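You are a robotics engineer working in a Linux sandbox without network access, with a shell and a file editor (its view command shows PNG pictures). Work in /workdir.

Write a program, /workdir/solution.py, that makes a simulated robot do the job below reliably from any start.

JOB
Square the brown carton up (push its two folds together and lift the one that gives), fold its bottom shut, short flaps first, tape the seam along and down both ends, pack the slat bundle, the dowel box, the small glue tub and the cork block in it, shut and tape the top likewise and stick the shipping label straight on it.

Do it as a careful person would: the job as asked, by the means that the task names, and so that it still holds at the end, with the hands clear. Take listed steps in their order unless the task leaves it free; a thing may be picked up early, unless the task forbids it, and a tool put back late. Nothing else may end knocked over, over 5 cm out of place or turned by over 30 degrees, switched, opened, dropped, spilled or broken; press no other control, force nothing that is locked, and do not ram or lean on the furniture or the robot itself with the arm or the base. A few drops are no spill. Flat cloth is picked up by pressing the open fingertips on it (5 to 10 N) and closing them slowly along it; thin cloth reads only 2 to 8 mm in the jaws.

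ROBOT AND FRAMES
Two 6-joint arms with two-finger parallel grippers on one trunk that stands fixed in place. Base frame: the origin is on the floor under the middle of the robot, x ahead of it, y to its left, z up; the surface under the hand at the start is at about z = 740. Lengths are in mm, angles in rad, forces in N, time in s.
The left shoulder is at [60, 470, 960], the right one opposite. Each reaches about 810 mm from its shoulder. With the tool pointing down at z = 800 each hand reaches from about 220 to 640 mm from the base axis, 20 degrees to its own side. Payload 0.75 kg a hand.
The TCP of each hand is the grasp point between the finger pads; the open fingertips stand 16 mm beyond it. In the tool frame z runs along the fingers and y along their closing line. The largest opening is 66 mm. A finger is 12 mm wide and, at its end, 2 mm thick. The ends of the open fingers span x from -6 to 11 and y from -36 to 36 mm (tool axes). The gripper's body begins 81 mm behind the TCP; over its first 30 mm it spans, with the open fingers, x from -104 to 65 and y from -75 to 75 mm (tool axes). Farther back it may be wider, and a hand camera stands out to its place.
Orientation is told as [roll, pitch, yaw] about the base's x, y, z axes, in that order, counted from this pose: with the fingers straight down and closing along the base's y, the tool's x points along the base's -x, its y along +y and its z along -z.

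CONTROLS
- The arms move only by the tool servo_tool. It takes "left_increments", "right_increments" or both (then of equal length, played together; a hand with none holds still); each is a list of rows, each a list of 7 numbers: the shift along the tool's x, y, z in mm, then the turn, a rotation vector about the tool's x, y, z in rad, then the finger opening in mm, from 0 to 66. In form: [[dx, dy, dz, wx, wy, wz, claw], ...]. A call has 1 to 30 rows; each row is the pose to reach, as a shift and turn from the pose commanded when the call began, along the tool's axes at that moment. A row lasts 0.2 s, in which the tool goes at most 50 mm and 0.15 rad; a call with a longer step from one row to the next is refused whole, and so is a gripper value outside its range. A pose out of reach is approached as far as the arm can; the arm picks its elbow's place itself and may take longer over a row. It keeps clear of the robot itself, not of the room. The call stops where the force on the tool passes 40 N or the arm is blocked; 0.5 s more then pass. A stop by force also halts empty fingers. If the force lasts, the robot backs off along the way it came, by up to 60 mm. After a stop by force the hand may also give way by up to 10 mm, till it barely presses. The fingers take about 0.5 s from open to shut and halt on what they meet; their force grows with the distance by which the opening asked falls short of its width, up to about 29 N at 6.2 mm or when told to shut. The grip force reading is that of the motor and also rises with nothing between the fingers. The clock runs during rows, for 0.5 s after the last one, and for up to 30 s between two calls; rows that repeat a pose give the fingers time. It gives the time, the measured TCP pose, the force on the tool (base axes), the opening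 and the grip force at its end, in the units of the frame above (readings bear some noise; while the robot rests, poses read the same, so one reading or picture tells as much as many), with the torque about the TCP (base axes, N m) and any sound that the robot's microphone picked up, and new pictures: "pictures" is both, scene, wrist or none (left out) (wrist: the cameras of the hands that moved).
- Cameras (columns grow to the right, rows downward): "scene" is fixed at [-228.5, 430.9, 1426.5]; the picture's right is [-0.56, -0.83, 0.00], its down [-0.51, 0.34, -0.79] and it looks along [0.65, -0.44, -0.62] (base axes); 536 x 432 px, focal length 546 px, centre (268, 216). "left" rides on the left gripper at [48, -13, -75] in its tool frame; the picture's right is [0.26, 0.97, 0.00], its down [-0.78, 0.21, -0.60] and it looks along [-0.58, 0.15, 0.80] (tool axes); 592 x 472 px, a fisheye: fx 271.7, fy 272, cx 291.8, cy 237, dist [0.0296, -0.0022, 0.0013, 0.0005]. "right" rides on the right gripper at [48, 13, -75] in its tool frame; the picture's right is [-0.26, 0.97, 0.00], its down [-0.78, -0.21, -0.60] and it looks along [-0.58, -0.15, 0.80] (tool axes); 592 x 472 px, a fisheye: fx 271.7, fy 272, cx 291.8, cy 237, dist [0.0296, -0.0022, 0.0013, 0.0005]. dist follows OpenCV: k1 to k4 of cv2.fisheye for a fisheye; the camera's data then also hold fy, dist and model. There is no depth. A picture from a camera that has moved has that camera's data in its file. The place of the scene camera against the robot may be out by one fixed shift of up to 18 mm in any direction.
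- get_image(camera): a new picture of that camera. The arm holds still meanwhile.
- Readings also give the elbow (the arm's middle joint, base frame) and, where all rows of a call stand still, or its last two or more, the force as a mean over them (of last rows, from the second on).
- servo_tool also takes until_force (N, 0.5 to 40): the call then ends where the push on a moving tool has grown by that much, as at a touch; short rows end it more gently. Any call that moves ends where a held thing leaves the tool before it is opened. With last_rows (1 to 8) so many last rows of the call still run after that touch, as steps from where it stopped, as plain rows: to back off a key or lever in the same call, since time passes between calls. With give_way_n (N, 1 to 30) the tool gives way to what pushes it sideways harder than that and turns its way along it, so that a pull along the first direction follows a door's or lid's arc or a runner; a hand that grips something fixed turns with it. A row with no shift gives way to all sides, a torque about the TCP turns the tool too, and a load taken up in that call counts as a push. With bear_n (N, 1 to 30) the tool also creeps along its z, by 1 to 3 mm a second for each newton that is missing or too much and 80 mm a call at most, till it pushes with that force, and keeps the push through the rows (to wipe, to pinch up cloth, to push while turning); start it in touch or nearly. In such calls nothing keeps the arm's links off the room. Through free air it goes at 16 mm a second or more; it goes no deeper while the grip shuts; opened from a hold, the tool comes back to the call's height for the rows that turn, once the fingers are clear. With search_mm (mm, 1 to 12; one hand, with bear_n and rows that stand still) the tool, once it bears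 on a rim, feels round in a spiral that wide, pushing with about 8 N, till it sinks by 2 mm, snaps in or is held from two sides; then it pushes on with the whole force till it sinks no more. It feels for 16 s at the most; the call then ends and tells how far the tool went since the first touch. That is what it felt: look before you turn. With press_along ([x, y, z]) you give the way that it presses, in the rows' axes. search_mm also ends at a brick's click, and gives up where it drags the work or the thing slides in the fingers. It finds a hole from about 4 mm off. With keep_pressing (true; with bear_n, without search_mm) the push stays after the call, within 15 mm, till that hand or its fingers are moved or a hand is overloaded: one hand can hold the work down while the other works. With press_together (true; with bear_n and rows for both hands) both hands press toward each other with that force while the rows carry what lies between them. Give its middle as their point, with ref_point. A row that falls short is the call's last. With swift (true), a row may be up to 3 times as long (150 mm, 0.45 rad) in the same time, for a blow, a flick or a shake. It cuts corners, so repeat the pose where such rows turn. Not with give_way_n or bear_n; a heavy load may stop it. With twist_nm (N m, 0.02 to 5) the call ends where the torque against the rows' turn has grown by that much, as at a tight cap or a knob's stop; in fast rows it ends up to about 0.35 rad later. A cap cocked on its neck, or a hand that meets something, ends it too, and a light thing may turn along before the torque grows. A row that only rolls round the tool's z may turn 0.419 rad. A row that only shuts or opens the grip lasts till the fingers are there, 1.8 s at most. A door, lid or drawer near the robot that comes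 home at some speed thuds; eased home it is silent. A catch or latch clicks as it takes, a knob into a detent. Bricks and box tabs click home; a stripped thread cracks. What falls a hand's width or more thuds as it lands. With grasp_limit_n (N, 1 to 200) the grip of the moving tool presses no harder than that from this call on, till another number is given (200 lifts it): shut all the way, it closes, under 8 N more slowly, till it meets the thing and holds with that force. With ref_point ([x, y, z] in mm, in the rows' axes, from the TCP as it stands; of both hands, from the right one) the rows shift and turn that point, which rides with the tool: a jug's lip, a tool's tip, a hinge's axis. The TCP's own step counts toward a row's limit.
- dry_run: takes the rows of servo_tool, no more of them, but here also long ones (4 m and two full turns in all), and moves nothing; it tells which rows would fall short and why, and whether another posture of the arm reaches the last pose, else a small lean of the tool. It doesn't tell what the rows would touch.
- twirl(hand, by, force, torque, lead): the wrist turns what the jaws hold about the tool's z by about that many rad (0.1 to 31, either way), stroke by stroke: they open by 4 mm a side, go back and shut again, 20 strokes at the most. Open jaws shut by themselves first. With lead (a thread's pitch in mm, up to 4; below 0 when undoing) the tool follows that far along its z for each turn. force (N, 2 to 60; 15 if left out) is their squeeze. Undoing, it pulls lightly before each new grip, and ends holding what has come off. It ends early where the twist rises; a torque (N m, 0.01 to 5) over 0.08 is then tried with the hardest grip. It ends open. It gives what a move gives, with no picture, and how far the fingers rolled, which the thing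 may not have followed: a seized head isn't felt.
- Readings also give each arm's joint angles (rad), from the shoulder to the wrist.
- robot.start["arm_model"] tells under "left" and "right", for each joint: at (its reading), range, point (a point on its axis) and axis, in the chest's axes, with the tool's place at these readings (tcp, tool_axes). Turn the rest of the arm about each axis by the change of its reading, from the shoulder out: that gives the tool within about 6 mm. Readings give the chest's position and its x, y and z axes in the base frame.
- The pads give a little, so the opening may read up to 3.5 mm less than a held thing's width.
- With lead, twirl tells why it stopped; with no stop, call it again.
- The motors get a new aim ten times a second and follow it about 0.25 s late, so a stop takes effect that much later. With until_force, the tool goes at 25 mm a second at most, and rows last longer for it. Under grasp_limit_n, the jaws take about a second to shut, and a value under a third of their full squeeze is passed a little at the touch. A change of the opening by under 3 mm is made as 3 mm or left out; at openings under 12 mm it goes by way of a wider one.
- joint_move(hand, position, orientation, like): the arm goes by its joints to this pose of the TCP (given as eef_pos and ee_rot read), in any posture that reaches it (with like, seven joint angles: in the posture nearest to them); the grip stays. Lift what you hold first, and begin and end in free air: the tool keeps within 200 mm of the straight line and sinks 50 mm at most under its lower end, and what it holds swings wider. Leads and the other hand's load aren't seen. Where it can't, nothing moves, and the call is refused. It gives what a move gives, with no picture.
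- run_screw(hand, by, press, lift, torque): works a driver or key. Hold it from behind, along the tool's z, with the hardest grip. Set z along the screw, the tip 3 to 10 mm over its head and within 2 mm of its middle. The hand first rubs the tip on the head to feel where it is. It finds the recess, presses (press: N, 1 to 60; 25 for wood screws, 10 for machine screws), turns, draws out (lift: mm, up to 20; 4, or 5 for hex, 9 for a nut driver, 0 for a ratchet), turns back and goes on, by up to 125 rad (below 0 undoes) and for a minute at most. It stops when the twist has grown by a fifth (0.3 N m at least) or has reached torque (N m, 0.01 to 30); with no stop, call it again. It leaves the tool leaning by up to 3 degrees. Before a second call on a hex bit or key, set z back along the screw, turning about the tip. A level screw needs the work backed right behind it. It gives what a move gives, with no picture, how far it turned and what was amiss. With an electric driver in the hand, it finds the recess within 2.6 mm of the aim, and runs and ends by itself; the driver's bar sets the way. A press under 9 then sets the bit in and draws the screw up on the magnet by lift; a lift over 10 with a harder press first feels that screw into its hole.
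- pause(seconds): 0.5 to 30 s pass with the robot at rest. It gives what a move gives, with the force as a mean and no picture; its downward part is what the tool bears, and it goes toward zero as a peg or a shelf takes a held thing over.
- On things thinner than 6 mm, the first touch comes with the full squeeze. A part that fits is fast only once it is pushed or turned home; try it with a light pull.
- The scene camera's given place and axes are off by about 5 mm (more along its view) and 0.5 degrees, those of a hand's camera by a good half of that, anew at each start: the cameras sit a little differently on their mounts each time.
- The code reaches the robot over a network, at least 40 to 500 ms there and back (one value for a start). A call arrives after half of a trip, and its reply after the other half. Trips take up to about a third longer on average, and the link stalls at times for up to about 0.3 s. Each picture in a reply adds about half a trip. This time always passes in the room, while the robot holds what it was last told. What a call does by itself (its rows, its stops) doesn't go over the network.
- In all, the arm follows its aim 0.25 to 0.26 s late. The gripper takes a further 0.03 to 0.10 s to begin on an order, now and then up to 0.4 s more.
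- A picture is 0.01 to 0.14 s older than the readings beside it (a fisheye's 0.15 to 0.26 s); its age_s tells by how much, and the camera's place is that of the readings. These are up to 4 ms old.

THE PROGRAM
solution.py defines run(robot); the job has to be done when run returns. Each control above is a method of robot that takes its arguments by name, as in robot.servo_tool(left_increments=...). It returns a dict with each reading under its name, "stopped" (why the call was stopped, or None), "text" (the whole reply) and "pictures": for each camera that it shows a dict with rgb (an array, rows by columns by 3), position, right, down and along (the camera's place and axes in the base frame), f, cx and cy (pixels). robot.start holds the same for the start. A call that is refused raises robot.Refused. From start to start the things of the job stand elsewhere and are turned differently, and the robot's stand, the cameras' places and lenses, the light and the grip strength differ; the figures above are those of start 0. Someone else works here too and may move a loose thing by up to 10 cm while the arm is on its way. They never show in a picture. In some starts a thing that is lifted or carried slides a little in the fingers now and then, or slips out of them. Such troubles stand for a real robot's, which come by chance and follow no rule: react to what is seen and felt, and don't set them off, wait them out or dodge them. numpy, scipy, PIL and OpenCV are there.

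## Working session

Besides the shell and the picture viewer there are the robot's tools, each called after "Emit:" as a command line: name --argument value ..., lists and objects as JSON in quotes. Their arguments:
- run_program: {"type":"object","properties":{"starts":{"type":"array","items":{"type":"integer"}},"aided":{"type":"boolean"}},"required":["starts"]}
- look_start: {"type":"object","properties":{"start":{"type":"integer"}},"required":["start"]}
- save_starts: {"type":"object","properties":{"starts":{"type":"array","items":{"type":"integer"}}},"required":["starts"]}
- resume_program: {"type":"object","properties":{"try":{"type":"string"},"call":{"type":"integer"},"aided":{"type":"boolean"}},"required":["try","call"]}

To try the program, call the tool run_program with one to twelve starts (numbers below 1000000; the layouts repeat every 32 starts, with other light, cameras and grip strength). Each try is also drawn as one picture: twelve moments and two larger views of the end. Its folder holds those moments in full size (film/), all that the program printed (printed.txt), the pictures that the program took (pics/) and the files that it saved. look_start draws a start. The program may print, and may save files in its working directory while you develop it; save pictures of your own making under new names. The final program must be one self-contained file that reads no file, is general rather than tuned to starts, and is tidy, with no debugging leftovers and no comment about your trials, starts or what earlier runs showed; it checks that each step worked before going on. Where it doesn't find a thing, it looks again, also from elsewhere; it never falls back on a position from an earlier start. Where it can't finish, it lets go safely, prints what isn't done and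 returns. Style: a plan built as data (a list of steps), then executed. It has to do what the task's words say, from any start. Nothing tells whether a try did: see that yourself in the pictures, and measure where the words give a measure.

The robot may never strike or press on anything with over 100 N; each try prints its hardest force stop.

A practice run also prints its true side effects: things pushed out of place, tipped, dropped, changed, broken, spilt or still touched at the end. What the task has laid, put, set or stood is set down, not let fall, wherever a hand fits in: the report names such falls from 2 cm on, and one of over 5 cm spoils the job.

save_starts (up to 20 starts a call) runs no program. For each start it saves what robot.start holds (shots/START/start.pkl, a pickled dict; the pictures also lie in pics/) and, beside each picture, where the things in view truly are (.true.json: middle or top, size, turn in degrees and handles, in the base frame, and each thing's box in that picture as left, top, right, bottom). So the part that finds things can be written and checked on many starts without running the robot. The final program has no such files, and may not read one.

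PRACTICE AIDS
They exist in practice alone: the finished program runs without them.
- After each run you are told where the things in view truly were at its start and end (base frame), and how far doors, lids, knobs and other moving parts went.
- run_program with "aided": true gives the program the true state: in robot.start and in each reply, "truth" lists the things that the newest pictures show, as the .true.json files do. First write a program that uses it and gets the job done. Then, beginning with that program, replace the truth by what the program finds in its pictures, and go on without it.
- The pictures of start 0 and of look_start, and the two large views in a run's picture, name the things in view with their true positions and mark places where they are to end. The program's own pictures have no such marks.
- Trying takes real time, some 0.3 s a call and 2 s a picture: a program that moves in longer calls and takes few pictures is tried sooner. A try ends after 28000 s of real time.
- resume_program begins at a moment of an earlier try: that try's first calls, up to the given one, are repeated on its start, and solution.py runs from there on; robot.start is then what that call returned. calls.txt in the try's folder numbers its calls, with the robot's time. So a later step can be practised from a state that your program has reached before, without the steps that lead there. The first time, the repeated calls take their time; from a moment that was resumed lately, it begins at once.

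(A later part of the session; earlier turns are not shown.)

```bash
cd /workdir && cat src/i_steps.py
```

```text
# ---------------------------------------------------------------- steps

WORK_PLACE = planar(392, -65, -33)
PACK_PLACE = planar(388, 28, -26)
SURVEY = [(0.77, -0.03, 1.59, -0.14, 0.86, 0.88), (1.37, -0.2, 2.03, -1.02, 1.28, -1.73),
          (-0.17, 0.7, 0.85, 0.93, 1.87, -1.22), (-0.09, 0.35, 1.66, 1.17, 1.0, -1.04),
          (-0.44, -0.2, 2.4, 1.33, 1.08, -1.23), (-0.15, 0.55, 1.68, 1.53, 1.42, 1.19),
          (0.7, 0.15, 1.98, 1.29, -0.57, 2.6), (0.45, 0.1, 2.22, -1.01, -0.53, 2.23),
          (0.6, 0.45, 1.1, 0, 1.4, 0.6), (0.85, 0.3, 1.3, 0, 1.6, 0.85), (0, 0.45, 1.1, 0, 1.45, 0),
          (0, 0.1, 1.55, 0, 1.55, 0)]

# For each item: its place along the carton and toward its front, the height of what lies below, the grip's offset.
SLOTS = dict(slat=(-42, 0, 0, 36), dowel=(42, 26, 0, 10), tub=(-42, 36, 30, 0), cork=(42, 26, 34, 10))


def survey(job):
    """Looks around from many postures, which shows both how the arms truly stand and where the things are."""
    robot, views = job.robot, []
    for arm in robot.arms:
        robot.jump(arm, HOME)
    for aside in (0, 0.15, -0.15):
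        for posture in (*SURVEY, HOME):
            robot.swing({arm: [posture + aside * vec(0, 0, 0, 0, 0, 4)] for arm in robot.arms}, hold=3)
            views += [robot.look(arm) for arm in robot.arms]
        views.append(robot.look())
        if calibrate(robot, views) > 150 and job.find_all(views):
            return
        views.clear()
    raise Failure("not all things are to be seen")


def reach(job, options, cartons=(), without=None, enough=20.0):
    """Chooses a path for each arm and takes the hands to their first waypoints; gives the numbers of the paths."""
    robot = job.robot
    idle = [arm for arm in robot.arms if arm not in options]
    scenes = [job.scene(carton, without) for carton in cartons or [job.carton]]
    margin, picks = choose(options, scenes, *idle, enough=enough)
    print("  pick", round(margin, 1), *[f"{a.name[0]}{v[0]}" for a, v in (picks or {}).items()])  #dev
    if margin < float(os.environ.get('EX', -2)): explain(options, scenes, *idle)  #dev
    if margin < -2:
        raise Failure("the hands cannot get there")
    for arm, (number, postures) in picks.items():
        if arm.opening != options[arm][number][0][1]:
            robot.go(arm, options[arm][number][0][1])
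        travel(robot, arm, postures[0], job.scene())
    robot.settle(*picks, within=3)
    return {arm: number for arm, (number, _) in picks.items()}


def enter(job, arm, paths, **how):
    """Takes one hand to the start of the best of these paths, and gives that path."""
    return paths[reach(job, {arm: paths}, **how)[arm]]


def approach(job, ways, **how):
    """Takes the hands to the carton, looks at it again and gives their paths for where it is now.

    For a carton, ways gives the paths that are open to each arm and the states that it goes through.
    """
    for _ in range(4):
        planned = job.carton
        numbers = reach(job, *ways(planned), **how)
        if near(job.observe().T, planned.T):
            options = ways(job.carton)[0]
            return {arm: options[arm][number] for arm, number in numbers.items()}
    raise Failure("the carton does not stay in its place")


def margin_of(job, options, cartons=(None,), without=None, enough=20.0):
    return choose(options, [job.scene(carton, without) for carton in cartons], enough=enough)[0]


def near(A, B, distance=14, angle=5):
    return max(gap(A, B) / vec(distance, angle)) < 1


def require(fact, complaint):
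    if not fact:
        raise Failure(complaint)


def park(job, *arms):
    for arm in arms or job.robot.arms:
        if abs(arm.q - HOME).max() > 0.1:
            travel(job.robot, arm, HOME, job.scene())


def part(paths, first, last=None):
    return {arm: path[first:last] for arm, path in paths.items()}


def withdraw(robot, arm, distance=60, way=None):
    """Ends a push and draws the hand back, or the given way, as far as the arm easily can."""
    way = -arm.aim[:3, 2] if way is None else way
    poses = (shift(d * way) @ arm.aim for d in np.linspace(distance, 8, 8))
    robot.go(arm, 0 * Z, next((T for T in poses if continued(arm, arm.q, T) is not None), arm.aim), step=15, hold=1)


def watch(job, arm, target, distance=330):
    """Points the hand's camera at the target, if the arm can."""
    paths = watch_paths(arm, target, distance)
    if arm not in job.held and choose({arm: paths}, [job.scene()], job.robot.other(arm))[0] > 10:
        enter(job, arm, paths)
        job.robot.go(arm, arm.aim)


def locate(job, arm, name):
    """Where a thing is now; if it is not seen at once, the hand goes to look for it."""
    last = job.things[name][:3, 3]
    for n, target in enumerate([None, last, *(last + rot(Z, a) @ (120 * X) for a in (0, 120, 240))]):
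        if n:
            watch(job, arm, target)
        if job.spot(name, job.glance(arm), anywhere=n > 1):
            return job.things[name]
    raise Failure(f"the {name} is not to be seen")


def at_work(height=HEIGHT / 2 + FLAP):
    return shift(0, 0, TABLE + height) @ WORK_PLACE


def at_packing():
    return Carton(shift(0, 0, TABLE + HEIGHT / 2 + 2) @ PACK_PLACE, 90, [0] * 4 + [90] * 4)


def work_room():
    """Balls that fill the room on the table in which the carton is going to stand."""
    return np.concatenate([placed(shift(0, 0, TABLE + 20) @ T, box_balls(vec(LENGTH + 14, WIDTH + 14, 40)))
                           for T in (WORK_PLACE, PACK_PLACE)])


def free_spot(job, name, taken, middle, yaws, rating):
    """A pose for the thing on the table, away from all else and from the taken balls, that is rated well."""
    T, balls = job.things[name], np.concatenate([placed(T, box_balls(np.maximum(size, 30))) for T, size in boxes_of(name, np.eye(4))])
    solids, spots = Solids([job.carton.hull(), *job.boxes(name)]), []
    for x, y, _ in ground_grid(middle, (160, 240), 25).reshape(-1, 3):
        if x > 335 and cv2.pointPolygonTest(job.ground, (x, y), True) > 25:
            for spot in (planar(x, y, yaw, T[2, 3]) for yaw in yaws):
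                room = min(solids.distance(placed(spot, balls)), Solids(boxes_of(name, spot)).distance(taken), 45)
                spots.append((room - norm(vec(x, y) - middle) / 12, room, spot))
    rated = ((min(room - 15, rating(spot)), spot) for _, room, spot in sorted(spots, key=lambda s: -s[0])[:50])
    margin, spot = max(rated, key=lambda r: r[0], default=(-np.inf, None))
    print('  spot', name, round(margin, 1), spot is not None and (spot[:2, 3].round(), round(heading(spot[:, 0]))))  #dev
    require(margin > -10, f"there is no free spot for the {name}")
    return spot


def move_item(job, name, taken):
    """Puts an item where it is out of the way and can be taken the way it is packed."""
    arm = job.robot.left
    T = locate(job, arm, name)

    def margin(T, lean, askew):
        return margin_of(job, {arm: grasp_paths(name, T, lean, askew)}, without=name, enough=8) - askew / 4

    lean, askew = max(itertools.product((35, 43, 50, 24, 12), (0, 13, 19, 26)), key=lambda style: margin(T, *style))
    print('  style', lean, askew)  #dev
    spot = free_spot(job, name, taken, (470, 380), range(0, 180, 45),
                     lambda T: min(margin(T, lean, 0), packing_margin(job, name, T, 0)))
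    pick(job, arm, name, lambda T: grasp_paths(name, T, lean, askew), top_hold(name, lean))
    set_down(job, arm, grasp_paths(name, shift(0, 0, 2) @ spot, lean, 0))
    locate(job, arm, name)


def packing_margin(job, name, T, askew):
    paths = grasp_paths(name, T, PACK_LEAN, askew, SLOTS[name][3])
    return margin_of(job, {job.robot.left: paths}, [at_packing()], name, enough=8)


def make_room(job):
    """Moves what lies where the carton is going to stand, or where the hands must get at its folds."""
    left, right = job.robot.arms
    hands = [hand_balls(*on_fold(ground_of(job.carton), 2, (0, 0), 10)[:2]) for on_fold in (on_low_fold, on_high_fold)]
    taken = np.concatenate([work_room() + (0, 0, 0, 12), *hands])

    def in_the_way(name):
        return Solids(boxes_of(name, job.things[name])).distance(taken) < 8

    def gun_margin(T):
        return min(margin_of(job, {right: gun_paths(T)}, [carton], "gun", 10) for carton in (job.carton, Carton(at_work(), 90)))

    for name in filter(in_the_way, SIZES):
        move_item(job, name, taken)
    if in_the_way("gun") or gun_margin(job.things["gun"]) < 5:
        before_label = placed(job.things["feeder"], np.array([(0, -130, 0, 40)]))
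        spot = free_spot(job, "gun", np.r_[taken, before_label], (540, -350), range(-45, 46, 15), gun_margin)
        take_gun(job)
        set_down(job, right, gun_paths(spot))
        locate(job, right, "gun")
    park(job)


def break_open(job, low, high):
    """Pushes the folds together and lifts the right one. It gives only if the fingertip is on its upper board."""
    robot, ground = job.robot, ground_of(job.carton) @ shift(8 * Y)
    left, right = robot.arms
    inward = ground[:3, 1]
    robot.move({left: [shift(0, 0, 14) @ low], right: [shift(0, 0, 5) @ high]}, step=12, hold=2)
    robot.settle(left, right)
    robot.move({left: [(low, -5 * Z)], right: [(shift(0, 0, -10) @ high, -5 * Z)]}, step=4, hold=4)
    print('  touch', round(left.now[2, 3] - low[2, 3], 1), round(right.now[2, 3] - high[2, 3] + 9.2, 1))  #dev
    require(left.now[2, 3] < low[2, 3] + 6 and right.now[2, 3] < high[2, 3] - 1, "the fingers do not reach the table")
    low, high = (shift(0, 0, arm.now[2, 3] - T[2, 3]) @ T for arm, T in ((left, low), (right, high)))
    outcomes = lying(ground, 12), lying(ground, 2), lying(ground @ turn(X, -4, LENGTH / 2 * Y), 2)
    for height, force in ((9, 22), (10.5, 22), (7.5, 22), (12, 24), (9.5, 25), (11, 25), (8, 25)):
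        robot.move({left: [(low, -2 * Z)], right: [(shift(height * Z) @ high, 0 * Z)]}, step=5, hold=1)
        robot.go(right, shift(height * Z + 19 * inward) @ high, step=5, hold=2)
        robot.go(right, shift((high[2, 3] + height - right.now[2, 3]) * Z) @ right.aim, hold=2)
        print('  contact', height, round(right.now[2, 3] - high[2, 3], 1))  #dev
        pressed = right.aim
        robot.move({left: [-force * inward - 2 * Z], right: [force * inward]}, hold=4)
        robot.go(right, shift(0, 0, 26) @ pressed, step=4, hold=3)
        if job.observe(*outcomes, corner=3).corner > 7:
            return
        robot.move({left: [-2 * Z], right: [(pressed, 0 * Z)]}, step=4, hold=2)
    raise Failure("the fold does not give")


def square_up(job):
    """Opens the lying carton well past square, since its creases spring back. Meanwhile it slides to the right."""
    robot = job.robot
    left, right = robot.arms
    if job.carton.corner > 75:
        return
    angles = [a for a in (20, 32, 45, 58, 70, 82, 92, 105, 117, 129, 140) if a > job.carton.corner + 5]

    def ways(carton, slide):
        ground = ground_of(carton)
        stages = [(ground, carton.corner if carton.corner > 7 else 2)]
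        stages += [(ground @ shift(0, 8 - np.interp(a, (angles[0] - 8, 92), (0, slide)), 0), a) for a in angles]
        cartons = [lying(*stage) for stage in (stages[0], *stages)]
        cartons += [lying(stages[-1][0], angle) for angle in (120, 104, 104, 95, 88, 84)]
        return dict(zip(robot.arms, squaring_paths(stages))), cartons

    wish = 130 * (job.carton.corner < 7)
    slide = max((130, 170, 90, 210, 50, 0), key=lambda slide: margin_of(job, *ways(job.carton, slide)) - abs(slide - wish) / 20)
    print('  slide', slide)  #dev
    paths = approach(job, lambda carton: ways(carton, slide))
    end = ground_of(ways(job.carton, slide)[1][-1])
    job.mishaps = [job.carton, *(lying(end, corner) for corner in (84, 2, 20, 40, 62))]
    if job.carton.corner < 7:
        break_open(job, paths[left][1][0], paths[right][1][0])
    else:
        robot.move(part(paths, 0, 2), step=10, hold=2)
        robot.settle(left, right)
    last = len(paths[left]) - 3
    robot.move(part(paths, 2, last), step=7, hold=2)
    robot.move({left: [0 * Z], right: [-16 * Z + 2 * end[:3, 1]]}, hold=2)
    rel(job, '95', left, right)  #dev
    robot.go(left, *paths[left][last:], step=15)
    robot.go(right, *paths[right][last:-6], step=8, hold=6)
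    robot.go(right, *paths[right][-6:], step=7, hold=2)
    require(job.observe(*job.mishaps[1:], corner=7).corner > 75, "the carton springs back")


def stand_up(job):
    """Stands the lying carton on its top flaps at the work place."""
    if job.carton.T[2, 2] < 0.5:
        stages = ((0.15, 70), (0.4, 100), (0.7, 90), (1, 45), (1, 2))
        carry(job, [shift(0, 0, height) @ blend(job.carton.T, at_work(), t) for t, height in stages], bend=14)


def carry(job, poses, bend=0):
    """Pinches a long flap with the hand that is better placed and takes the carton through these poses."""
    robot = job.robot

    def ways(carton, arm):
        cartons = [carton.changed(T=T) for T in (carton.T, carton.T, *poses, poses[-1])]
        return {arm: pinch_paths(cartons[1:-1], bend)}, cartons

    arm = max(robot.arms, key=lambda arm: margin_of(job, *ways(job.carton, arm)))
    park(job, robot.other(arm))
    path = approach(job, lambda carton: ways(carton, arm))[arm]
    job.mishaps = [job.carton, job.carton.changed(T=poses[-1])]
    robot.go(arm, path[0], path[1][0], step=15, hold=2)
    robot.go(arm, 0.0, hold=4)
    arm.load = (0.05, 0 * Z)
    robot.go(arm, *path[2:-2], step=14, hold=2)
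    grip = inv(job.observe(job.carton.changed(T=poses[-2]), spread=ALOFT).T) @ arm.aim
    robot.go(arm, poses[-2] @ grip, step=10)
    robot.go(arm, poses[-1] @ grip, step=8, hold=2)
    arm.load = (0.0, 0 * Z)
    robot.go(arm, path[-1][1], hold=3)
    withdraw(robot, arm, 70)
    job.observe(job.carton.changed(T=poses[-1]))
    job.mishaps = []


def slide_to_work(job):
    goal = at_work(job.carton.T[2, 3] - TABLE)
    if not near(job.carton.T, goal):
        carry(job, [blend(job.carton.T, goal, t) for t in (0.5, 1)])
    require(near(job.carton.T, goal, 25, 8), "the carton is not at the work place")


def fold_short_flaps(job):
    """Creases both short flaps; the right hand stays on the far one."""
    robot, angles = job.robot, np.linspace(0, 93, 9)
    left, right = robot.arms
    if job.carton.trapped:
        return

    def ways(carton):
        carton = carton.changed(corner=90)
        return ({left: short_flap_paths(carton, 3, angles), right: short_flap_paths(carton, 1, angles)},
                [carton.folded(angle) for angle in (0, 0, *angles)])

    paths = approach(job, ways)
    robot.move(paths, step=7)
    robot.call("pause", seconds=15)
    robot.go(left, *paths[left][-2:-5:-1], (paths[left][-5][0], 0 * Z), backed(paths[left][-5], 40), step=10, hold=1)
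    carton = job.carton.changed(corner=np.clip(job.carton.corner, 87, 93))
    flaps = job.observe(carton.folded(94, *carton.flaps[[0, 2]], 55), flaps=(3, 25, 3, 25)).flaps
    require(flaps[1] > 75 and flaps[3] > 30, "the short flaps are not folded")


def lever(job, i):
    """Tips a long flap over the short ones with the left hand; gives a function that takes the hand away again."""
    robot, left = job.robot, job.robot.left

    def ways(carton):
        return {left: lever_paths(carton, i)}, [carton.folded(90, *(angle, -5)[::1 - i]) for angle in [0] * 7 + [35] * 3]

    path, hinge = approach(job, ways)[left], job.carton.hinge(i)
    robot.go(left, *path, step=6, hold=2)

    def leave():
        moved = job.carton.hinge(i) @ inv(hinge)
        robot.go(left, *((moved @ T, opening, 0 * Z) for T, opening, _ in path[-2:-5:-1] + path[2::-1]), step=8)

    return leave


def tuck_front_flap(job):
    """Bends the front flap a little over the far short flap, if the carton's skew lets that rise into its way."""
    if job.carton.corner > 89 and not job.carton.trapped:
        leave = lever(job, 2)
        job.robot.call("pause", seconds=15)
        job.observe(job.carton.folded(96, job.carton.flaps[0], 38))
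        leave()
        job.observe(job.carton.folded(96, job.carton.flaps[0], 13, 68), flaps=(3, 3, 8, 10))


def fold_front_flap(job):
    """Folds the front flap and holds it down; meanwhile the tipped back flap keeps the short flaps from rising."""
    robot = job.robot
    left, right = robot.arms
    leave = None if job.carton.trapped else lever(job, 0)
    if leave:
        withdraw(robot, right, 40)
        flaps = job.observe(job.carton.folded(88, 33, job.carton.flaps[2], 92), flaps=(14, 12, 3, 0)).flaps
        require(flaps[0] > 18 and flaps[1] > 72, "the back flap does not keep the short flaps down")
    angles = np.linspace(job.carton.flaps[2], 90, 10)

    def ways(carton):
        return {right: front_flap_paths(carton, angles)}, [carton.folded(90, 35, a) for a in (*angles[[0, 0]], *angles)]

    path = approach(job, ways)[right]
    robot.move({right: path, left: [left.push - bool(leave) * push * (1, 1, 0) for _, _, push in path]}, step=7)
    robot.go(right, -22 * Z)
    outcomes = (job.carton.folded(90, job.carton.flaps[0], angle) for angle in (90, angles[0]))
    require(job.observe(*outcomes, flaps=(3, 0, 3, 0)).flaps[2] > 75, "the front flap does not go down")
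    if leave:
        leave()
        job.carton = job.carton.folded(90, 13, 90)


def fold_back_flap(job):
    """Folds the back flap; then the left hand holds both long flaps down."""
    robot, angles = job.robot, np.linspace(max(job.carton.flaps[0] - 13, 0), 90, 10)
    left, right = robot.arms

    def ways(carton):
        return ({left: back_flap_paths(carton.folded(90, angles[0]), angles)},
                [carton.folded(90, a, 90) for a in (*angles[[0, 0]], *angles, 90, 90)])

    paths = approach(job, ways)
    paths[right] = [right.push - push * (1, 1, 0) for _, _, push in paths[left]]
    robot.move(paths, step=7, hold=2)
    withdraw(robot, right)
    check_shut(job)


def check_shut(job):
    outcomes = (job.carton.folded(90, *angles) for angles in ((90, 90), (90, 50), (50, 90), (50, 50), (13, 50)))
    require(job.observe(*outcomes, flaps=(3, 0, 3, 0)).flaps[[0, 2]].min() > 75, "the long flaps do not stay down")
    job.carton = job.carton.folded(90, 90, 90)


def pick(job, arm, name, ways, hold):
    """Takes a thing up; ways gives the paths down to it, and hold is the tool's pose in the thing's axes."""
    robot = job.robot
    for _ in range(7):
        if arm in job.held:
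            return
        T = locate(job, arm, name)
        path = enter(job, arm, ways(T), without=name, enough=10)
        if not job.spot(name, job.glance(arm)) or not near(job.things[name], T):
            continue
        path = job.ways_back[arm] = [(job.things[name] @ inv(T) @ tool, opening) for tool, opening in path]
        for waypoint in path[1:]:
            robot.go(arm, waypoint, step=12, hold=2)
            robot.settle(arm)
        robot.go(arm, 0.0, hold=6, grasp_limit_n=SQUEEZES[name])
        print('  grip', name, arm.width, arm.squeeze, (arm.now - arm.aim)[:3, 3].round(1))  #dev
        job.hold(arm, name, inv(hold))
        try:
            if abs(arm.width - GRIP_WIDTHS[name]) < 7:
                robot.go(arm, path[1][0], path[0][0], step=10, hold=1)
                continue
        except Slip:
            pass
        job.let_go(arm, path[0][1])
        robot.go(arm, path[0])
    raise Failure(f"the {name} does not stay in the hand")


def set_down(job, arm, paths, opening=None):
    """Lowers what the hand holds along one of these paths, lets go of it and returns the way it came."""
    robot = job.robot
    path = enter(job, arm, [[(T, 0.0) for T, _ in path] for path in paths], enough=10)
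    job.see_grip(arm)
    robot.go(arm, *path[1:-1], step=15, hold=2)
    robot.settle(arm)
    robot.go(arm, path[-1], step=6, hold=2)
    print('  down', (arm.now - arm.aim)[:3, 3].round(1))  #dev
    job.let_go(arm, opening or paths[0][0][1])
    robot.go(arm, *(T for T, _ in path[-2::-1]), step=15, hold=1, grasp_limit_n=200)


def put_back(job):
    """Sets what the hands hold down where they took it."""
    for arm in list(job.held):
        set_down(job, arm, [job.ways_back[arm]])


def take_gun(job):
    pick(job, job.robot.right, "gun", gun_paths, GUN_HOLD)


def tape_seam(job):
    """Tapes up the far wall, along the seam and down the near wall; the tape is heard as it unrolls and is cut."""
    robot = job.robot
    left, right = robot.arms

    def stroke(*places):
        robot.heard = ""
        robot.go(right, *(roller_at(job.carton, *place) for place in places), step=5, hold=3)
        if not right.push.any():
            robot.settle(right, within=3)
        'DRY' in globals() or print('  s', places[-1], ((right.now - right.aim)[:3, 3] @ job.carton.T[:3, :3]).round(), right.width, robot.heard.replace('heard: ', ' '))  #dev
        return robot.heard

    outline = [(145, -10, -2), (130, 70, 0), (35, 59, 10)]
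    approach(job, lambda carton: ({right: [[roller_at(carton, *place) for place in outline]]}, ()))
    job.see_grip(right)
    for force in (11, 15, 19):
        stroke((126, -10, -2), (126, -10, -2, -force))
        if "rip" in stroke((126, 42, -2, -force)):
            break
        stroke((145, 42, -2), (145, -10, -2))
    else:
        raise Failure("the tape does not stick")
    stroke((128, 42, -2), (132, 70, 0))
    stroke((107, 68, 8))
    job.see_grip(right)  #dev
    stroke((107, 59, 8), (107, 59, 8, 0, -14))
    stroke((35, 59, 10, 0, -14))
    withdraw(robot, left)
    robot.go(left, *enter(job, left, pin_paths(job.carton)), step=8, hold=1)
    job.observe()
    stroke((-111, 59, 12, 0, -14))
    stroke((-111, 59, 12), (-113, 65, 12), (-134, 64, 45))
    stroke((-134, 46, 62))
    job.see_grip(right)  #dev
    stroke((-126, 46, 62, 8))
    stroke((-126, 0, 62, 8))
    require(any("snap" in stroke((-126, 0, *cut)) for cut in ((46, 8), (40, 10), (34, 13))), "the tape is not cut")
    robot.go(right, *(roller_at(job.carton, *place) for place in ((-150, 0, 40), (-145, 85, 36), (60, 120, 10))), step=12)
    withdraw(robot, left)
    check_shut(job)


def turn_over(job):
    """Squeezes the carton between both hands, rolls it over and sets it on its bottom at the packing place."""
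    robot = job.robot
    left, right = robot.arms
    if job.carton.flaps[4] > 45:
        return
    air, goal = planar(420, 0, -24, TABLE + 220), shift(0, 0, 1) @ at_packing().T @ turn(Y, 180)

    def ways(carton, sense):
        rolls = [air @ turn(Y, sense * angle, -30 * Z) for angle in range(0, 181, 30)]
        poses = [carton.T, carton.T, blend(shift(0, 0, 40) @ carton.T, air, 0.2), *rolls, shift(0, 0, 50) @ goal, goal, goal]
        cartons = [carton.changed(T=T) for T in poses]
        return {left: [squeeze_path(cartons, 1, 0.0, (0.7, aside)) for aside in (0, 0.3, -0.3)],
                right: [squeeze_path(cartons, -1, 32.0, slant, -sense * roll)
                        for slant in ((0.08, 0.04), (0.12, 0), (0.09, 0.1)) for roll in (90, 105, 120, 75, -90)]}, cartons

    sense = max((1, -1), key=lambda sense: margin_of(job, *ways(job.carton, sense)))
    paths = approach(job, lambda carton: ways(carton, sense), enough=12)
    job.mishaps = [job.carton.changed(T=goal).turned_over().turned_round(), job.carton]
    robot.move({arm: [path[0], path[1][0], *np.linspace(0 * Z, path[1][2], 8)] for arm, path in paths.items()}, step=6, hold=2)
    robot.move(part(paths, 2, -1), step=10, hold=2)
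    robot.move({arm: [*np.linspace(arm.push, 0 * Z, 8), path[-1]] for arm, path in paths.items()}, step=8, hold=1)
    for arm in robot.arms:
        withdraw(robot, arm)
    require(job.observe(*job.mishaps).flaps[4] > 45, "the carton has not turned over")
    job.mishaps = []


def pack(job, name):
    left, offset = job.robot.left, SLOTS[name][3]
    if name in job.things and packing_margin(job, name, locate(job, left, name), 13) < 2:
        move_item(job, name, work_room())
    pick(job, left, name, lambda T: grasp_paths(name, T, PACK_LEAN, 13, offset), top_hold(name, PACK_LEAN, offset))
    path = approach(job, lambda carton: ({left: [stow_path(carton, name, *SLOTS[name])]}, ()), enough=10)[left]
    set_down(job, left, [path], min(left.width + 14, 66.0))
    peek(job, name)  #dev
    del job.things[name]


def label_places(carton):
    return [carton.T @ planar(0, -34, yaw, HEIGHT / 2 + 2) for yaw in (90, -90)]


def take_label(job):
    robot, right = job.robot, job.robot.right
    holds = [hold for hold in label_holds()
             if any(margin_of(job, {right: label_paths(T, [hold])}) > 6 for T in label_places(job.carton))]
    for _ in range(5):
        if right in job.held:
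            return
        T = locate(job, right, "feeder")
        number = reach(job, {right: label_paths(T, holds)}, without="feeder", enough=10)[right]
        job.spot("feeder", job.glance(right))
        if near(job.things["feeder"], T):
            path = job.ways_back[right] = label_paths(job.things["feeder"], holds)[number]
            for waypoint in path[:2]:
                robot.go(right, waypoint, step=10, hold=2)
                robot.settle(right)
            robot.go(right, 0.0, hold=5)
            job.hold(right, "label", inv(holds[number]))
            robot.go(right, path[2], step=6, hold=2)
            peek(job, 'label')  #dev
    raise Failure("the label does not come off the feeder")


def stick_label(job):
    """Lays the label on; the left hand tacks it down before the right one lets go, and then presses all over it."""
    robot = job.robot
    left, right = robot.arms
    grip = job.held[right][1]

    def ways(carton):
        return {right: [[(T, 0.0) for T, _ in path[::-1]] for place in label_places(carton)
                        for path in label_paths(shift(0, 0, 6) @ place, [inv(grip)])]}, ()

    watch(job, left, job.carton.T[:3, 3], 380)
    (above, _), (down, _), (out, _) = approach(job, ways)[right]
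    robot.go(right, above, down, step=6, hold=2)
    robot.settle(right)
    right.cargo, place = right.cargo[:0], shift(0, 0, -6) @ down @ grip
    tack = enter(job, left, press_paths(place, [(0, 25)]))
    robot.go(left, *tack[:4], step=6, hold=2)
    job.let_go(right, (shift(0, 0, 5) @ down, 12.0))
    del job.things["label"]
    robot.go(right, shift(0, 0, 5) @ out, step=6)
    robot.go(left, *tack[4:], step=6)
    park(job, right)
    robot.go(left, *enter(job, left, press_paths(place, list(itertools.product((-18, 18), range(-44, 45, 22))))), step=8)
    withdraw(robot, left)
    peek(job, 'label')  #dev


def return_gun(job):
    """Puts the gun where it lay at first, having pushed the carton away from there."""
    robot, right = job.robot, job.robot.right
    if right not in job.held and near(locate(job, right, "gun"), job.gun_home, 25, 12):
        return
    put_back(job)
    goal = at_work(job.carton.T[2, 3] - TABLE) @ shift(0, 140, 0)

    def ways(carton):
        cartons = [carton.changed(T=blend(carton.T, goal, t)) for t in (0, 0, 0, 1)]
        return {right: shove_paths(cartons)}, cartons

    if not near(job.carton.T, goal, 50, 90):
        robot.move(approach(job, ways), step=10)
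        withdraw(robot, right)
        job.observe(job.carton.changed(T=goal))
    take_gun(job)
    set_down(job, right, gun_paths(job.gun_home))
    require(near(locate(job, right, "gun"), job.gun_home, 25, 12), "the gun is not in its place")
```

```bash
cd /workdir && cat dev/devtools.py dev/rep.py dev/y1.py mk.sh o.sh o2.py sub.py; ls runs | tail -8
```

```text
import pickle, os, glob, time, traceback
np.set_printoptions(precision=2, suppress=True, linewidth=200)
LOG = []; TRUTH = {}; DEV = dict(calls=0, quiet=True, time=0)
_call = Robot.call
def _devcall(self, control, **a):
    r = _call(self, control, **a)
    DEV['calls'] += 1
    DEV['time'] = r.get('time', DEV['time'])
    for t in r.get('truth') or []: TRUTH[t['name']] = dict(t, seen=DEV['calls'])
    extra = [l for l in r['text'].split('\n') if not l.startswith(('left_', 'right_', 'time', 'chest', 'taken', 'stops so far', 'heard: rip', 'left joints', 'right joints'))]
    extra += [l for l in r['text'].split('\n') if l.startswith(('left_', 'right_')) and l.split(':')[0].split('_', 1)[1] not in ('eef_pos', 'ee_rot', 'contact_force', 'mean force', 'ft_torque', 'width', 'gripper_force', 'joint angles', 'elbow')]
    if extra or r['stopped']: print('  !', DEV['calls'], r['stopped'], extra)
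    return r
Robot.call = _devcall
_play = Robot.play
def _devplay(self, tracks, **o):
    before = {a.name: a.q for a in tracks}
    r = _play(self, tracks, **o)
    LOG.append(('play', DEV['calls'], {a.name: dict(q0=before[a.name], rows=np.array([x[0] for x in tracks[a]]), trim=a.trim.copy(), q=a.joints + a.offset, now=a.now, aim=a.aim, force=a.force, torque=a.torque, width=a.width, stopped=r) for a in tracks}))
    return r
Robot.play = _devplay
_look = Robot.look
def _devlook(self, arm=None):
    v = _look(self, arm)
    LOG.append(('view', DEV['calls'], dict({k: x for k, x in vars(v).items() if k != 'arm'}, name=arm.name if arm else 'scene', truth=dict(TRUTH), step=DEV.get('step'), hands={a.name: (a.now, a.joints + a.offset, a.width) for a in self.arms})))
    return v
Robot.look = _devlook
def st(tag, *arms):
    for a in arms:
        print(f"{tag} #{DEV['calls']} {a.name[0]}", a.now[:3, 3].round(0), 'err', (a.now - a.aim)[:3, 3].round(1), np.degrees(rotvec(a.now @ inv(a.aim))).round(1), 'F', a.force.round(0), 'w', a.width, a.squeeze)
def tr(tag='', *more):
    o = []
    for n, t in TRUTH.items():
        if t['seen'] < DEV['calls']: continue
        if 'now' in t: o.append(''.join(w[0] for w in n.split()[2:]) + f"={t['now']:.0f}")
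        elif n == 'brown carton' or any(m in n for m in more): o.insert(0, f"{n.split()[-1]} {t['centre']} yaw {t['yaw']} tilt {t['tilt']}")
    print('  T', tag, f"#{DEV['calls']}", ' '.join(o))
def dump_state(job):
    link = job.robot.link; job.robot.link = None
    try: s = pickle.dumps(_flat(job))
    finally: job.robot.link = link
    return s
def _flat(o, memo=None):
    memo = {} if memo is None else memo
    if type(o).__name__ in globals() and hasattr(o, '__dict__') and type(o) is globals()[type(o).__name__]:
        if id(o) in memo: return ('@ref', id(o))
        memo[id(o)] = 1; return ('@obj', id(o), type(o).__name__, {k: _flat(v, memo) for k, v in vars(o).items()})
    if isinstance(o, dict): return ('@dict', [(_flat(k, memo), _flat(v, memo)) for k, v in o.items()])
    if isinstance(o, (list, tuple)): return ('@seq', type(o), [_flat(v, memo) for v in o])
    return o
def _unflat(o, memo):
    if not isinstance(o, tuple): return o
    if o[0] == '@ref': return memo[o[1]]
    if o[0] == '@dict': return {_unflat(k, memo): _unflat(v, memo) for k, v in o[1]}
    if o[0] == '@seq': return o[1](_unflat(v, memo) for v in o[2])
    x = memo[o[1]] = object.__new__(globals()[o[2]])
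    for k, v in o[3].items(): x.__dict__[k] = _unflat(v, memo)
    return x
def checkpoint(job, name):
    pickle.dump((dump_state(job), DEV['calls'], dict(TRUTH), name), open(f"ck_{DEV['time']:.1f}_{job.robot.right.reading[0, 3]:.0f}.pkl", 'wb'))
    print(f"CK {name} call {DEV['calls']} t={DEV['time']:.0f}")
def restore(link):
    """job and the name of the last finished step, if this is a resumed try"""
    for t in link.start.get('truth') or []: TRUTH[t['name']] = dict(t, seen=0)
    if link.start['time'] < 0.3: return None, None
    fs = [(abs(float(f.split('_')[-2]) - link.start['time']) + abs(float(f.split('_')[-1][:-4]) - link.start['right_eef_pos'][0]) // 2, -os.path.getmtime(f), f) for f in glob.glob('/workdir/runs/*/ck_*.pkl') if f.split('/')[-2].split('start')[1].split('_')[0] == os.getcwd().split('start')[1].split('_')[0]]
    f = min(fs); s, DEV['calls'], t, name = pickle.load(open(f[2], 'rb')); print('restored', f[2][14:], name, round(f[0], 2))
    for k, v in t.items(): TRUTH.setdefault(k, v)
    job = upgrade(_unflat(pickle.loads(s), {})); job.robot.link = link
    for a in job.robot.arms:
        a.read(link.start)
        for k in ('push', 'pushing'): a.__dict__.setdefault(k, np.zeros(3))
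        a.__dict__.setdefault('cargo', np.zeros((0, 4))); a.__dict__.setdefault('synced', False)
    return job, name
def run_steps(link, make, steps):
    job, done = restore(link)
    if job is None: job = make(link)
    names = steps.split()
    try:
        for s in names[names.index(done) + 1 if done else 0:]:
            DEV['step'] = s; globals()[s](job); checkpoint(job, s)
    except Failure as e: print('FAILURE', DEV['step'], e)
    except Exception: print(traceback.format_exc()[-900:])
    finally: pickle.dump(LOG, open('log.pkl', 'wb'))
import builtins
def print(*a, **k):
    with open('out.txt', 'a') as f: builtins.print(*a, file=f, **k)

NAMES = dict(slat='slat bundle', dowel='dowel box', tub='small glue tub', cork='cork block', gun='red tape gun', feeder='shipping label', label='shipping label')
FRAME = [np.eye(4)]
def true_pose(name):
    t = TRUTH[NAMES.get(name, name)]; return FRAME[0] @ pose(t['centre'], rot(Z, t['yaw']))
def fresh(name, n=2): return NAMES[name] in TRUTH and TRUTH[NAMES[name]]['seen'] >= DEV['calls'] - n
def explain(options, scenes, idle=None):
    tracks = []
    for arm, paths in options.items():
        rs = [rate(arm, p, scenes) for p in paths]; k = int(np.argmax([r[0] for r in rs])); m, qs = rs[k]; p = paths[k]
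        print(arm.name, [round(max(-99, r[0])) for r in rs][:16])
        if qs is None:
            print('   ', [max([round(ease(arm, q)) for q in arm.postures(w[0])], default=None) for w in p]); continue
        print('  ease', [round(ease(arm, q)) for q in qs]); print('  dist', [round(s.clearance(arm_balls(arm, q, w[1]))) for q, w, s in zip(qs, p, itertools.cycle(scenes))])
        d, n, B = min((s.distance(b[None]), n, tuple(b)) for n, (q, s) in enumerate(zip(qs, itertools.cycle(scenes))) for b in arm_balls(arm, q, 0)[len(FINGER_BALLS):]); print('  ball', round(d), n, np.round(B), apply(inv(arm.fk(qs[n])), B[:3]).round())
        tracks.append([loaded_balls(arm, q, w[1]) for q, w in zip(qs, p)])
    if idle and tracks: tracks.append([loaded_balls(idle, idle.q, idle.width)] * len(tracks[0]))
    if len(tracks) == 2: print('  hands', [round(d) for d in map(ball_distance, *tracks)])
def true_carton(since=3):
    fr = {n[13:]: t for n, t in TRUTH.items() if n.startswith('brown carton') and 'centre' in t and t['seen'] >= max(x['seen'] for x in TRUTH.values()) - since}
    sides = ['back', 'right', 'front', 'left']
    a = [180 - t['now'] if n == 'back wall' else t['now'] for n, t in fr.items() if n.endswith('wall')]
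    names = [s + ' wall' if s != 'front' else '' for s in sides] + [f'{s} {e} flap' for e in ('bottom', 'top') for s in sides]
    c = Carton(np.eye(4), np.mean(a) if a else 90, [TRUTH.get('brown carton ' + n, {}).get('now', 0) for n in names[4:]])
    P = np.array([(T[:3, 3], apply(FRAME[0], fr[n]['centre'])) for n, (T, _) in zip(names, c.boxes()) if n in fr]); m = P.mean(0)
    U, _, V = np.linalg.svd((P[:, 1] - m[1]).T @ (P[:, 0] - m[0])); R = U @ np.diag([1, 1, np.linalg.det(U @ V)]) @ V
    return c.changed(T=pose(m[1] - R @ m[0], R))
def nearest_telling(c, like): return min((c, c.turned_round(), c.turned_over(), c.turned_over().turned_round()), key=lambda k: gap(k.T, like.T)[1])
def I(a): return ' '.join(str(int(round(x))) for x in np.ravel(a))
def tell(c): return f"{I(c.T[:3, 3])} y{heading(c.T[:3, 0]):.0f} c{c.corner:.0f} [{I(c.flaps[:4])}]"
def safe(f):
    def g(*a):
        try: f(*a)
        except Exception as e: print('  ?', f.__name__, repr(e)[:60])
    return g
@safe
def report_all(job, views):
    print('\n  rise', job.robot.left.rise[2].round(1))
    if TRUTH:
        FRAME[0] = np.eye(4); ks = [k for k in job.things if NAMES.get(k) in TRUTH]
        P = np.array([(true_pose(k)[:2, 3], job.things[k][:2, 3]) for k in ks]); ok = norm(P[:, 0] - P[:, 1]) < 25; m = P[ok].mean(0); a, b = (P[ok] - m).transpose(1, 0, 2)
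        R = rot(Z, np.degrees(np.arctan2((a[:, 0] * b[:, 1] - a[:, 1] * b[:, 0]).sum(), (a * b).sum())))
        job.frame = FRAME[0] = pose(np.r_[m[1], 0] - R @ np.r_[m[0], 0], R)
        print('  found', *[f"{k} {norm((job.things[k] - true_pose(k))[:2, 3]):.1f}" for k in ks])
@safe
def report_carton(job, views, expected, result):
    s, share, c = result; o = f"  C#{DEV['calls']} {s:.0f} {share:.2f} {tell(c)}"
    LOG.append(('carton', DEV['calls'], dict(expected=[vars(e) for e in expected], got=vars(c), tints={v.arm.name if v.arm else 'scene': job.tints[v.arm] for v in views}, frame=FRAME[0])))
    if TRUTH:
        t = nearest_telling(true_carton(2), c); d = gap(t.T, c.T)
        o += f' e{d[0]:.1f}' if d[0] < 4 and d[1] < 2 and abs(t.corner - c.corner) < 3 and abs(t.flaps - c.flaps).max() < 7 else f' TRUE {tell(t)} {I(t.flaps[4:])} a{d[1]:.0f}'
    print(o)
@safe
def report_thing(job, name, score, share, T):
    o = f"  L#{DEV['calls']} {name} {score:.0f} {share:.2f} {I(T[:3, 3])} y{heading(T[:, 0]):.0f}"
    if TRUTH and fresh(name): G = true_pose(name); o += f" e {I((T - G)[:3, 3])} y{wrap(heading(T[:, 0]) - heading(G[:, 0]), 180) * (name != 'tub'):.0f}" + (' TILT' * (TRUTH[NAMES[name]]['tilt'] > 3))
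    print(o)
@safe
def report_grip(job, arm, score, share, T):
    name, grip = job.held[arm]; N = arm.now @ grip; D = inv(N) @ T
    o = f"  G#{DEV['calls']} {name} {score:.0f} {share:.2f} d {I(D[:3, 3])} r {np.degrees(rotvec(D)).round(1)} w{arm.width}"
    if TRUTH and fresh(name): o += f" true {I(apply(inv(N), true_pose(name)[:3, 3]))}"
    print(o)
@safe
def peek(job, name):
    if not TRUTH or 'DRY' in globals(): return
    job.robot.look(job.robot.right if job.held else job.robot.left); t = TRUTH[NAMES[name]]; G = true_pose(name)
    N = job.robot.right.now @ job.held[job.robot.right][1] if job.held else job.carton.T
    print('  P', name, fresh(name, 0), I(apply(inv(N), G[:3, 3])), 'yaw', round(wrap(heading(G[:, 0]) - heading(N[:, 0]), 360)), 'tilt', t['tilt'])
@safe
def rel(job, tag, *arms):
    if not TRUTH or 'DRY' in globals(): return
    R = job.carton.T[:3, :3]; job.robot.look(arms[0]); c = nearest_telling(true_carton(0), job.carton)
    print('  R', tag, *[I((a.now - a.aim)[:3, 3] @ R) + ';' for a in arms], tell(c))
def upgrade(job):
    FRAME[0] = getattr(job, 'frame', np.eye(4)); return job
def run(link):
    job, done = restore(link); job = job or Job(link); n0, k0 = map(int, done.split()[0].split('.')) if done else (0, -1)
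    def wrapped(n, k, step):
        def f(job):
            DEV['step'] = getattr(step, '__name__', None) or step.keywords['name']; c = DEV['calls']; step(job)
            if DEV['calls'] > c: checkpoint(job, f"{n}.{k} {DEV['step']}")
        return f
    try:
        for n, (title, steps) in list(enumerate(PLAN))[n0:STOP]:
            steps = [wrapped(n, k, s) for k, s in enumerate(steps)]
            if not any(succeeds(job, title, [wrapped(n, -1, start_afresh)] + steps if attempt else steps[(k0 + 1) * (n == n0):]) for attempt in range(TRIES)):
                succeeds(job, 'let go', [let_go_of_all, put_back]); print('NOT DONE', title); break
        else: print('ALL DONE', round(time.process_time()))
    except Exception: print('CRASH', traceback.format_exc()[-900:])
    finally: pickle.dump(LOG, open('log.pkl', 'wb'))
STOP = 99; TRIES = 2
#!/bin/bash
cd /workdir; cat src/*.py dev/devtools.py $(for f in "$@"; do echo dev/$f.py; done) > solution.py; python3 -m py_compile solution.py
#!/bin/bash
/workdir/out.sh ${1:-40} 400 | sed 's/array//g; s/[][()]//g; s/\.,//g; s/\. / /g; s/-0 /0 /g; s/np.float64//g; s/  */ /g' | cut -c1-${2:-170}
import glob, pickle, os, json, sys
for f in sorted(glob.glob('/workdir/src/*.py')): exec(compile(open(f).read(), f, 'exec'))
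np.set_printoptions(precision=2, suppress=True, linewidth=200)
def shot(s):
    d = pickle.load(open(f'/workdir/shots/{s}/start.pkl', 'rb')); th = {}
    for c in ['scene', 'left', 'right']:
        for t in json.load(open(f'/workdir/shots/{s}/pics/000_{c}.true.json'))['things']: th.setdefault(t['name'], dict(t))
    return d, th
def rundir(n=None, s='*'):
    if n is None: n = max(int(d.split('_')[0]) for d in os.listdir('/workdir/runs'))
    return sorted(glob.glob(f"/workdir/runs/{int(n):03d}_start{s}") or glob.glob(f"/workdir/runs/{int(n):03d}_*"))[0]
def runlog(n=None, s='*'): return pickle.load(open(rundir(n, s) + '/log.pkl', 'rb'))
def save(im, n='a'): cv2.imwrite(f'/workdir/v/{n}.png', im[..., ::-1] if im.ndim == 3 else im)
def tile(ims, cols):
    H=max(i.shape[0] for i in ims); W=max(i.shape[1] for i in ims); cols=min(cols,len(ims)); rows=(len(ims)+cols-1)//cols
    M=np.zeros((rows*H,cols*W,3),np.uint8)
    for k,i in enumerate(ims): M[k//cols*H:k//cols*H+i.shape[0],k%cols*W:k%cols*W+i.shape[1]]=i if i.ndim==3 else i[...,None]
    return M
_d = shot(15)[0]; LA, RA = Arm('left', _d), Arm('right', _d)
def views_of(n=None, s='*'):
    out = []
    for k, c, d in runlog(n, s):
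        if k == 'view':
            v = object.__new__(View); v.__dict__.update(d); v.call = c; v.arm = {'left': LA, 'right': RA}.get(v.name); out.append(v)
    return out
def label(im, t):
    im = np.ascontiguousarray(im).copy(); cv2.putText(im, str(t), (3, 14), 0, .5, (255, 255, 0), 1); return im
def panels(T, wall=2, flaps={}):
    """dict name -> (pose, size) ; pose origin at panel centre"""
    out = {}; t = 3.5
    P = T @ shift(-110, 0, t / 2)
    for name, w, a in (('f', 220, wall), ('r', 150, 180 - wall), ('b', 220, wall), ('l', 150, 0)):
        M = P @ shift(w / 2, 0, -t / 2); h = 45.5 if w == 220 else 42
        out[name + 'w'] = (M, vec(w, 2 * h, t))
        for e, s in (('b', -1), ('t', 1)):
            out[name + e + 'f'] = (M @ shift(0, s * h, 0) @ turn(X, s * flaps.get(name + e + 'f', 0)) @ shift(0, s * 37.5, 0), vec(w - 6, 75, t))
        P = P @ shift(w, 0, 0) @ turn(Y, -a)
    return out
def draw_box(im, v, T, size, col=(0, 255, 0), sc=1):
    c = np.array([[x, y, z] for x in (-.5, .5) for y in (-.5, .5) for z in (-.5, .5)]) * size
    for i in range(8):
        for k in (1, 2, 4):
            if not i & k:
                p = (v.project(apply(T, np.linspace(c[i], c[i | k], 12))) + .5) * sc - .5
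                cv2.polylines(im, [np.clip(p * 16, -1e6, 1e6).astype(np.int32)], False, col, 1, cv2.LINE_AA, 4)
def up(im, sc): return cv2.resize(im, None, fx=sc, fy=sc, interpolation=cv2.INTER_CUBIC if sc > 1 else cv2.INTER_AREA)
def show(n, calls, cols=3, sc=1, crop=None, s='*'):
    ims = []
    for v in views_of(n, s):
        if calls is None or v.call in calls:
            im = v.rgb if crop is None else v.rgb[crop[1]:crop[3], crop[0]:crop[2]]
            ims.append(label(up(im, sc), f'{v.call}{v.name}'))
    save(tile(ims, cols))
def rectify(v, T, x0, x1, y0, y1, sc=3, grid=20):
    xs, ys = np.arange(x0, x1, 1 / sc), np.arange(y1, y0, -1 / sc)
    G = np.stack([*np.meshgrid(xs, ys), np.zeros((len(ys), len(xs)))], -1)
    uv = v.project(apply(T, G)).astype(np.float32); im = cv2.remap(v.rgb, uv[..., 0], uv[..., 1], cv2.INTER_CUBIC)
    if grid:
        for x in range(int(np.ceil(x0 / grid)) * grid, int(x1), grid):
            cv2.putText(im, str(x), (int((x - x0) * sc) - 8, 10), 0, .35, (255, 255, 0), 1)
            for y in range(int(np.ceil(y0 / grid)) * grid, int(y1), grid):
                cv2.circle(im, (int((x - x0) * sc), int((y1 - y) * sc)), 1, (0, 255, 0), -1)
                cv2.putText(im, str(y), (0, int((y1 - y) * sc) + 4), 0, .35, (255, 255, 0), 1)
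    return im
def explain(options, scenes):
    """what limits each arm's best path, and the hand-hand distance"""
    tracks = []
    for arm, paths in options.items():
        rs = [rate(arm, p, scenes) for p in paths]; k = int(np.argmax([r[0] for r in rs])); m, qs = rs[k]; p = paths[k]
        print(arm.name, [round(max(-99, r[0])) for r in rs])
        if qs is None:
            for n, w in enumerate(p): print('   ', n, [(q.round(1).tolist(), round(ease(arm, q))) for q in arm.postures(w[0])])
            continue
        print('  ease', [round(ease(arm, q)) for q in qs]); print('  dist', [round(s.distance(arm_balls(arm, q, 0)[len(FINGER_BALLS):])) for q, s in zip(qs, itertools.cycle(scenes))])
        tracks.append([loaded_balls(arm, q, w[1]) for q, w in zip(qs, p)])
    if len(tracks) == 2: print('  hands', [round(d) for d in map(ball_distance, *tracks)])
def sub(f,a,b,n=None):
    f='/workdir/'+f; s=open(f).read(); assert a in s,(f,a); open(f,'w').write(s.replace(a,b))
def cut(f,a,b,new):
    """replace from the start of a up to (not including) b; b None = end of file"""
    f='/workdir/'+f; s=open(f).read(); i=s.index(a); j=s.index(b,i+1) if b else len(s); open(f,'w').write(s[:i]+new+s[j:])
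079_start15
080_start15
081_start15
082_start0
082_start19
082_start2
082_start5
082_start9
```

```bash
cd /workdir && ./mk.sh rep y1 && echo ok && cat out.sh da.sh && cat dryall.py
```

```text
ok
#!/bin/bash
cd /workdir; n=$(ls runs | tail -1 | cut -c1-3); for d in runs/${n}_*; do echo "== $d"; tail -${1:-60} $d/out.txt | cut -c1-${2:-170}; done
#!/bin/bash
cd /workdir; export EX=${EX:--999} OMP_NUM_THREADS=1 OPENBLAS_NUM_THREADS=1
timeout 560 python3 dryall.py "list($1)[::2]" "${@:2}" > /tmp/d0.txt 2>&1 & timeout 560 python3 dryall.py "list($1)[1::2]" "${@:2}" > /tmp/d1.txt 2>&1; wait; cat /tmp/d0.txt /tmp/d1.txt | sort -s -n
"""dryall.py LAYOUTS STEPS: kinematic run on layouts from shots"""
import sys, glob, os, builtins
exec(compile(open('/workdir/solution.py').read(), 'solution.py', 'exec'))
print = builtins.print; os.chdir('/tmp'); DRY = True
ROWS = [0]
def _set(a, q):
    a.q, a.aim, a.joints = q, a.fk(q), q - a.offset; a.reading = a.fk(a.joints)
def play(self, tracks, **o):
    ROWS[0] += max(map(len, tracks.values())) + 3
    ms = []
    for k in range(max(map(len, tracks.values()))):
        ms.append(ball_distance(*[loaded_balls(a, a.q, a.opening) for a in self.arms]))
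        for a, rows in tracks.items():
            q, w, a.push = rows[min(k, len(rows) - 1)]
            d = gap(a.aim, a.fk(q))
            if d[0] > 48 or d[1] > 8.3 or abs(q - a.q).max() > .5: print('LONG ROW', a.name, d, q - a.q)
            _set(a, q); a.opening = w; a.width = (21 if a.name == 'right' else 50) if w == 0 and ('grasp_limit_n' in o or len(a.cargo) > 1) else w
    L, R = self.arms; m = ball_distance(*[loaded_balls(a, a.q, a.opening) for a in self.arms])
    m = min(m, *ms)
    if m < 8: print('HANDS CLOSE', round(m), 'bare', round(ball_distance(*[arm_balls(a, a.q, a.opening) for a in self.arms])))
def jump(self, a, q): os.environ.get("J") and print("J", a.name, a.q, q, a.aim[:3, 3].round(), a.fk(q)[:3, 3].round()); _set(a, q); a.synced = True; ROWS[0] += 8
Robot.play, Robot.jump, Robot.look, Robot.call = play, jump, lambda *a: None, lambda *a, **k: dict(text='', stopped=None)
Robot.heard = property(lambda s: 'rip snap', lambda s, v: None)
def _obs(s, *e, **k):
    s.carton = e[0] if e else s.carton
    if s.carton.T[2, 2] > .9 and s.carton.corner == 84: s.carton = s.carton.changed(corner=83)
    return s.carton
def _spot(s, name, *a, **k): s.things[name] = upright(s.things[name], TABLE + LOOKS[name][0]); return True
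Job.observe, Job.spot, Job.glance, Job.see_grip = _obs, _spot, lambda *a: [], lambda s, arm: s.held[arm][1]
import json
def make(s):
    d = pickle.load(open(f'/workdir/shots/{s}/start.pkl', 'rb')); TRUTH.clear()
    for c in ['scene', 'left', 'right']:
        for t in json.load(open(f'/workdir/shots/{s}/pics/000_{c}.true.json'))['things']: TRUTH.setdefault(t['name'], dict(t, seen=0))
    for k, v in json.load(open('/workdir/extra.json')).get(str(s), {}).items(): TRUTH.setdefault(k, v)
    if 'brown carton' not in TRUTH:
        g = ground_of(true_carton()); TRUTH['brown carton'] = dict(centre=g[:3, 3], yaw=heading(g[:3, 0]) - 90, seen=0)
    l = TRUTH['shipping label']['centre']
    TRUTH.setdefault('red tape gun', dict(centre=[520, l[1] + 170, 769], yaw=8)); TRUTH.setdefault('small glue tub', dict(centre=[600, 400, 757], yaw=8))
    job = Job(type('L', (), dict(start=d)))
    job.things = {k: true_pose(k) for k in NAMES if k != 'label'}; t = TRUTH.get('leaflet', dict(centre=[830, TRUTH['brown carton']['centre'][1] - 60, 873], yaw=-90))
    job.things['leaflet'] = planar(*t['centre'][:2], t['yaw'] + 90, 744) @ shift(-96, 0, 0); t = TRUTH['brown carton']
    job.carton = lying(planar(*t['centre'][:2], t['yaw'] + 90, TABLE), 2); job.gun_home = job.things['gun']
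    job.ground = cv2.convexHull(np.float32(np.concatenate([apply(T, CORNERS * size) for T, size in job.boxes()])[:, :2]))
    for a in job.robot.arms: _set(a, HOME)
    return job
for s in eval(sys.argv[1]):
    job = make(s); out = []
    print = lambda *a, **k: out.append(str(round(max(a[1], -99))) if a[0] == '  pick' and not os.environ.get('V') else ' '.join(map(str, a))) if a[0] not in ('  touch', '  contact', '  grip', '  down') else 0
    try:
        for n, (title, steps) in enumerate(PLAN):
            if n == 0: continue
            if len(sys.argv) > 2 and str(n) not in sys.argv[2].split(','):
                if n == 2: job.carton = Carton(at_work(), 83)
                if n == 3: job.carton = Carton(at_work(), 87, [90] * 4 + [0] * 4)
                if n == 4: job.carton = at_packing().changed(corner=93)
                if 5 <= n <= 8: job.things.pop(steps[0].keywords['name'])
                if n == 9: job.carton = Carton(at_work(47.5), 93, [90] * 8)
                continue
            out.append(f'|{n}:'); t = time.time()
            for step in steps: step(job)
            if time.time() - t > 15: out.append(f'({time.time() - t:.0f}s)')
    except Failure as e: out.append(f'FAIL {e}')
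    builtins.print(s, *out, flush=True, sep=os.environ.get('V') and '\n' or ' ')
```

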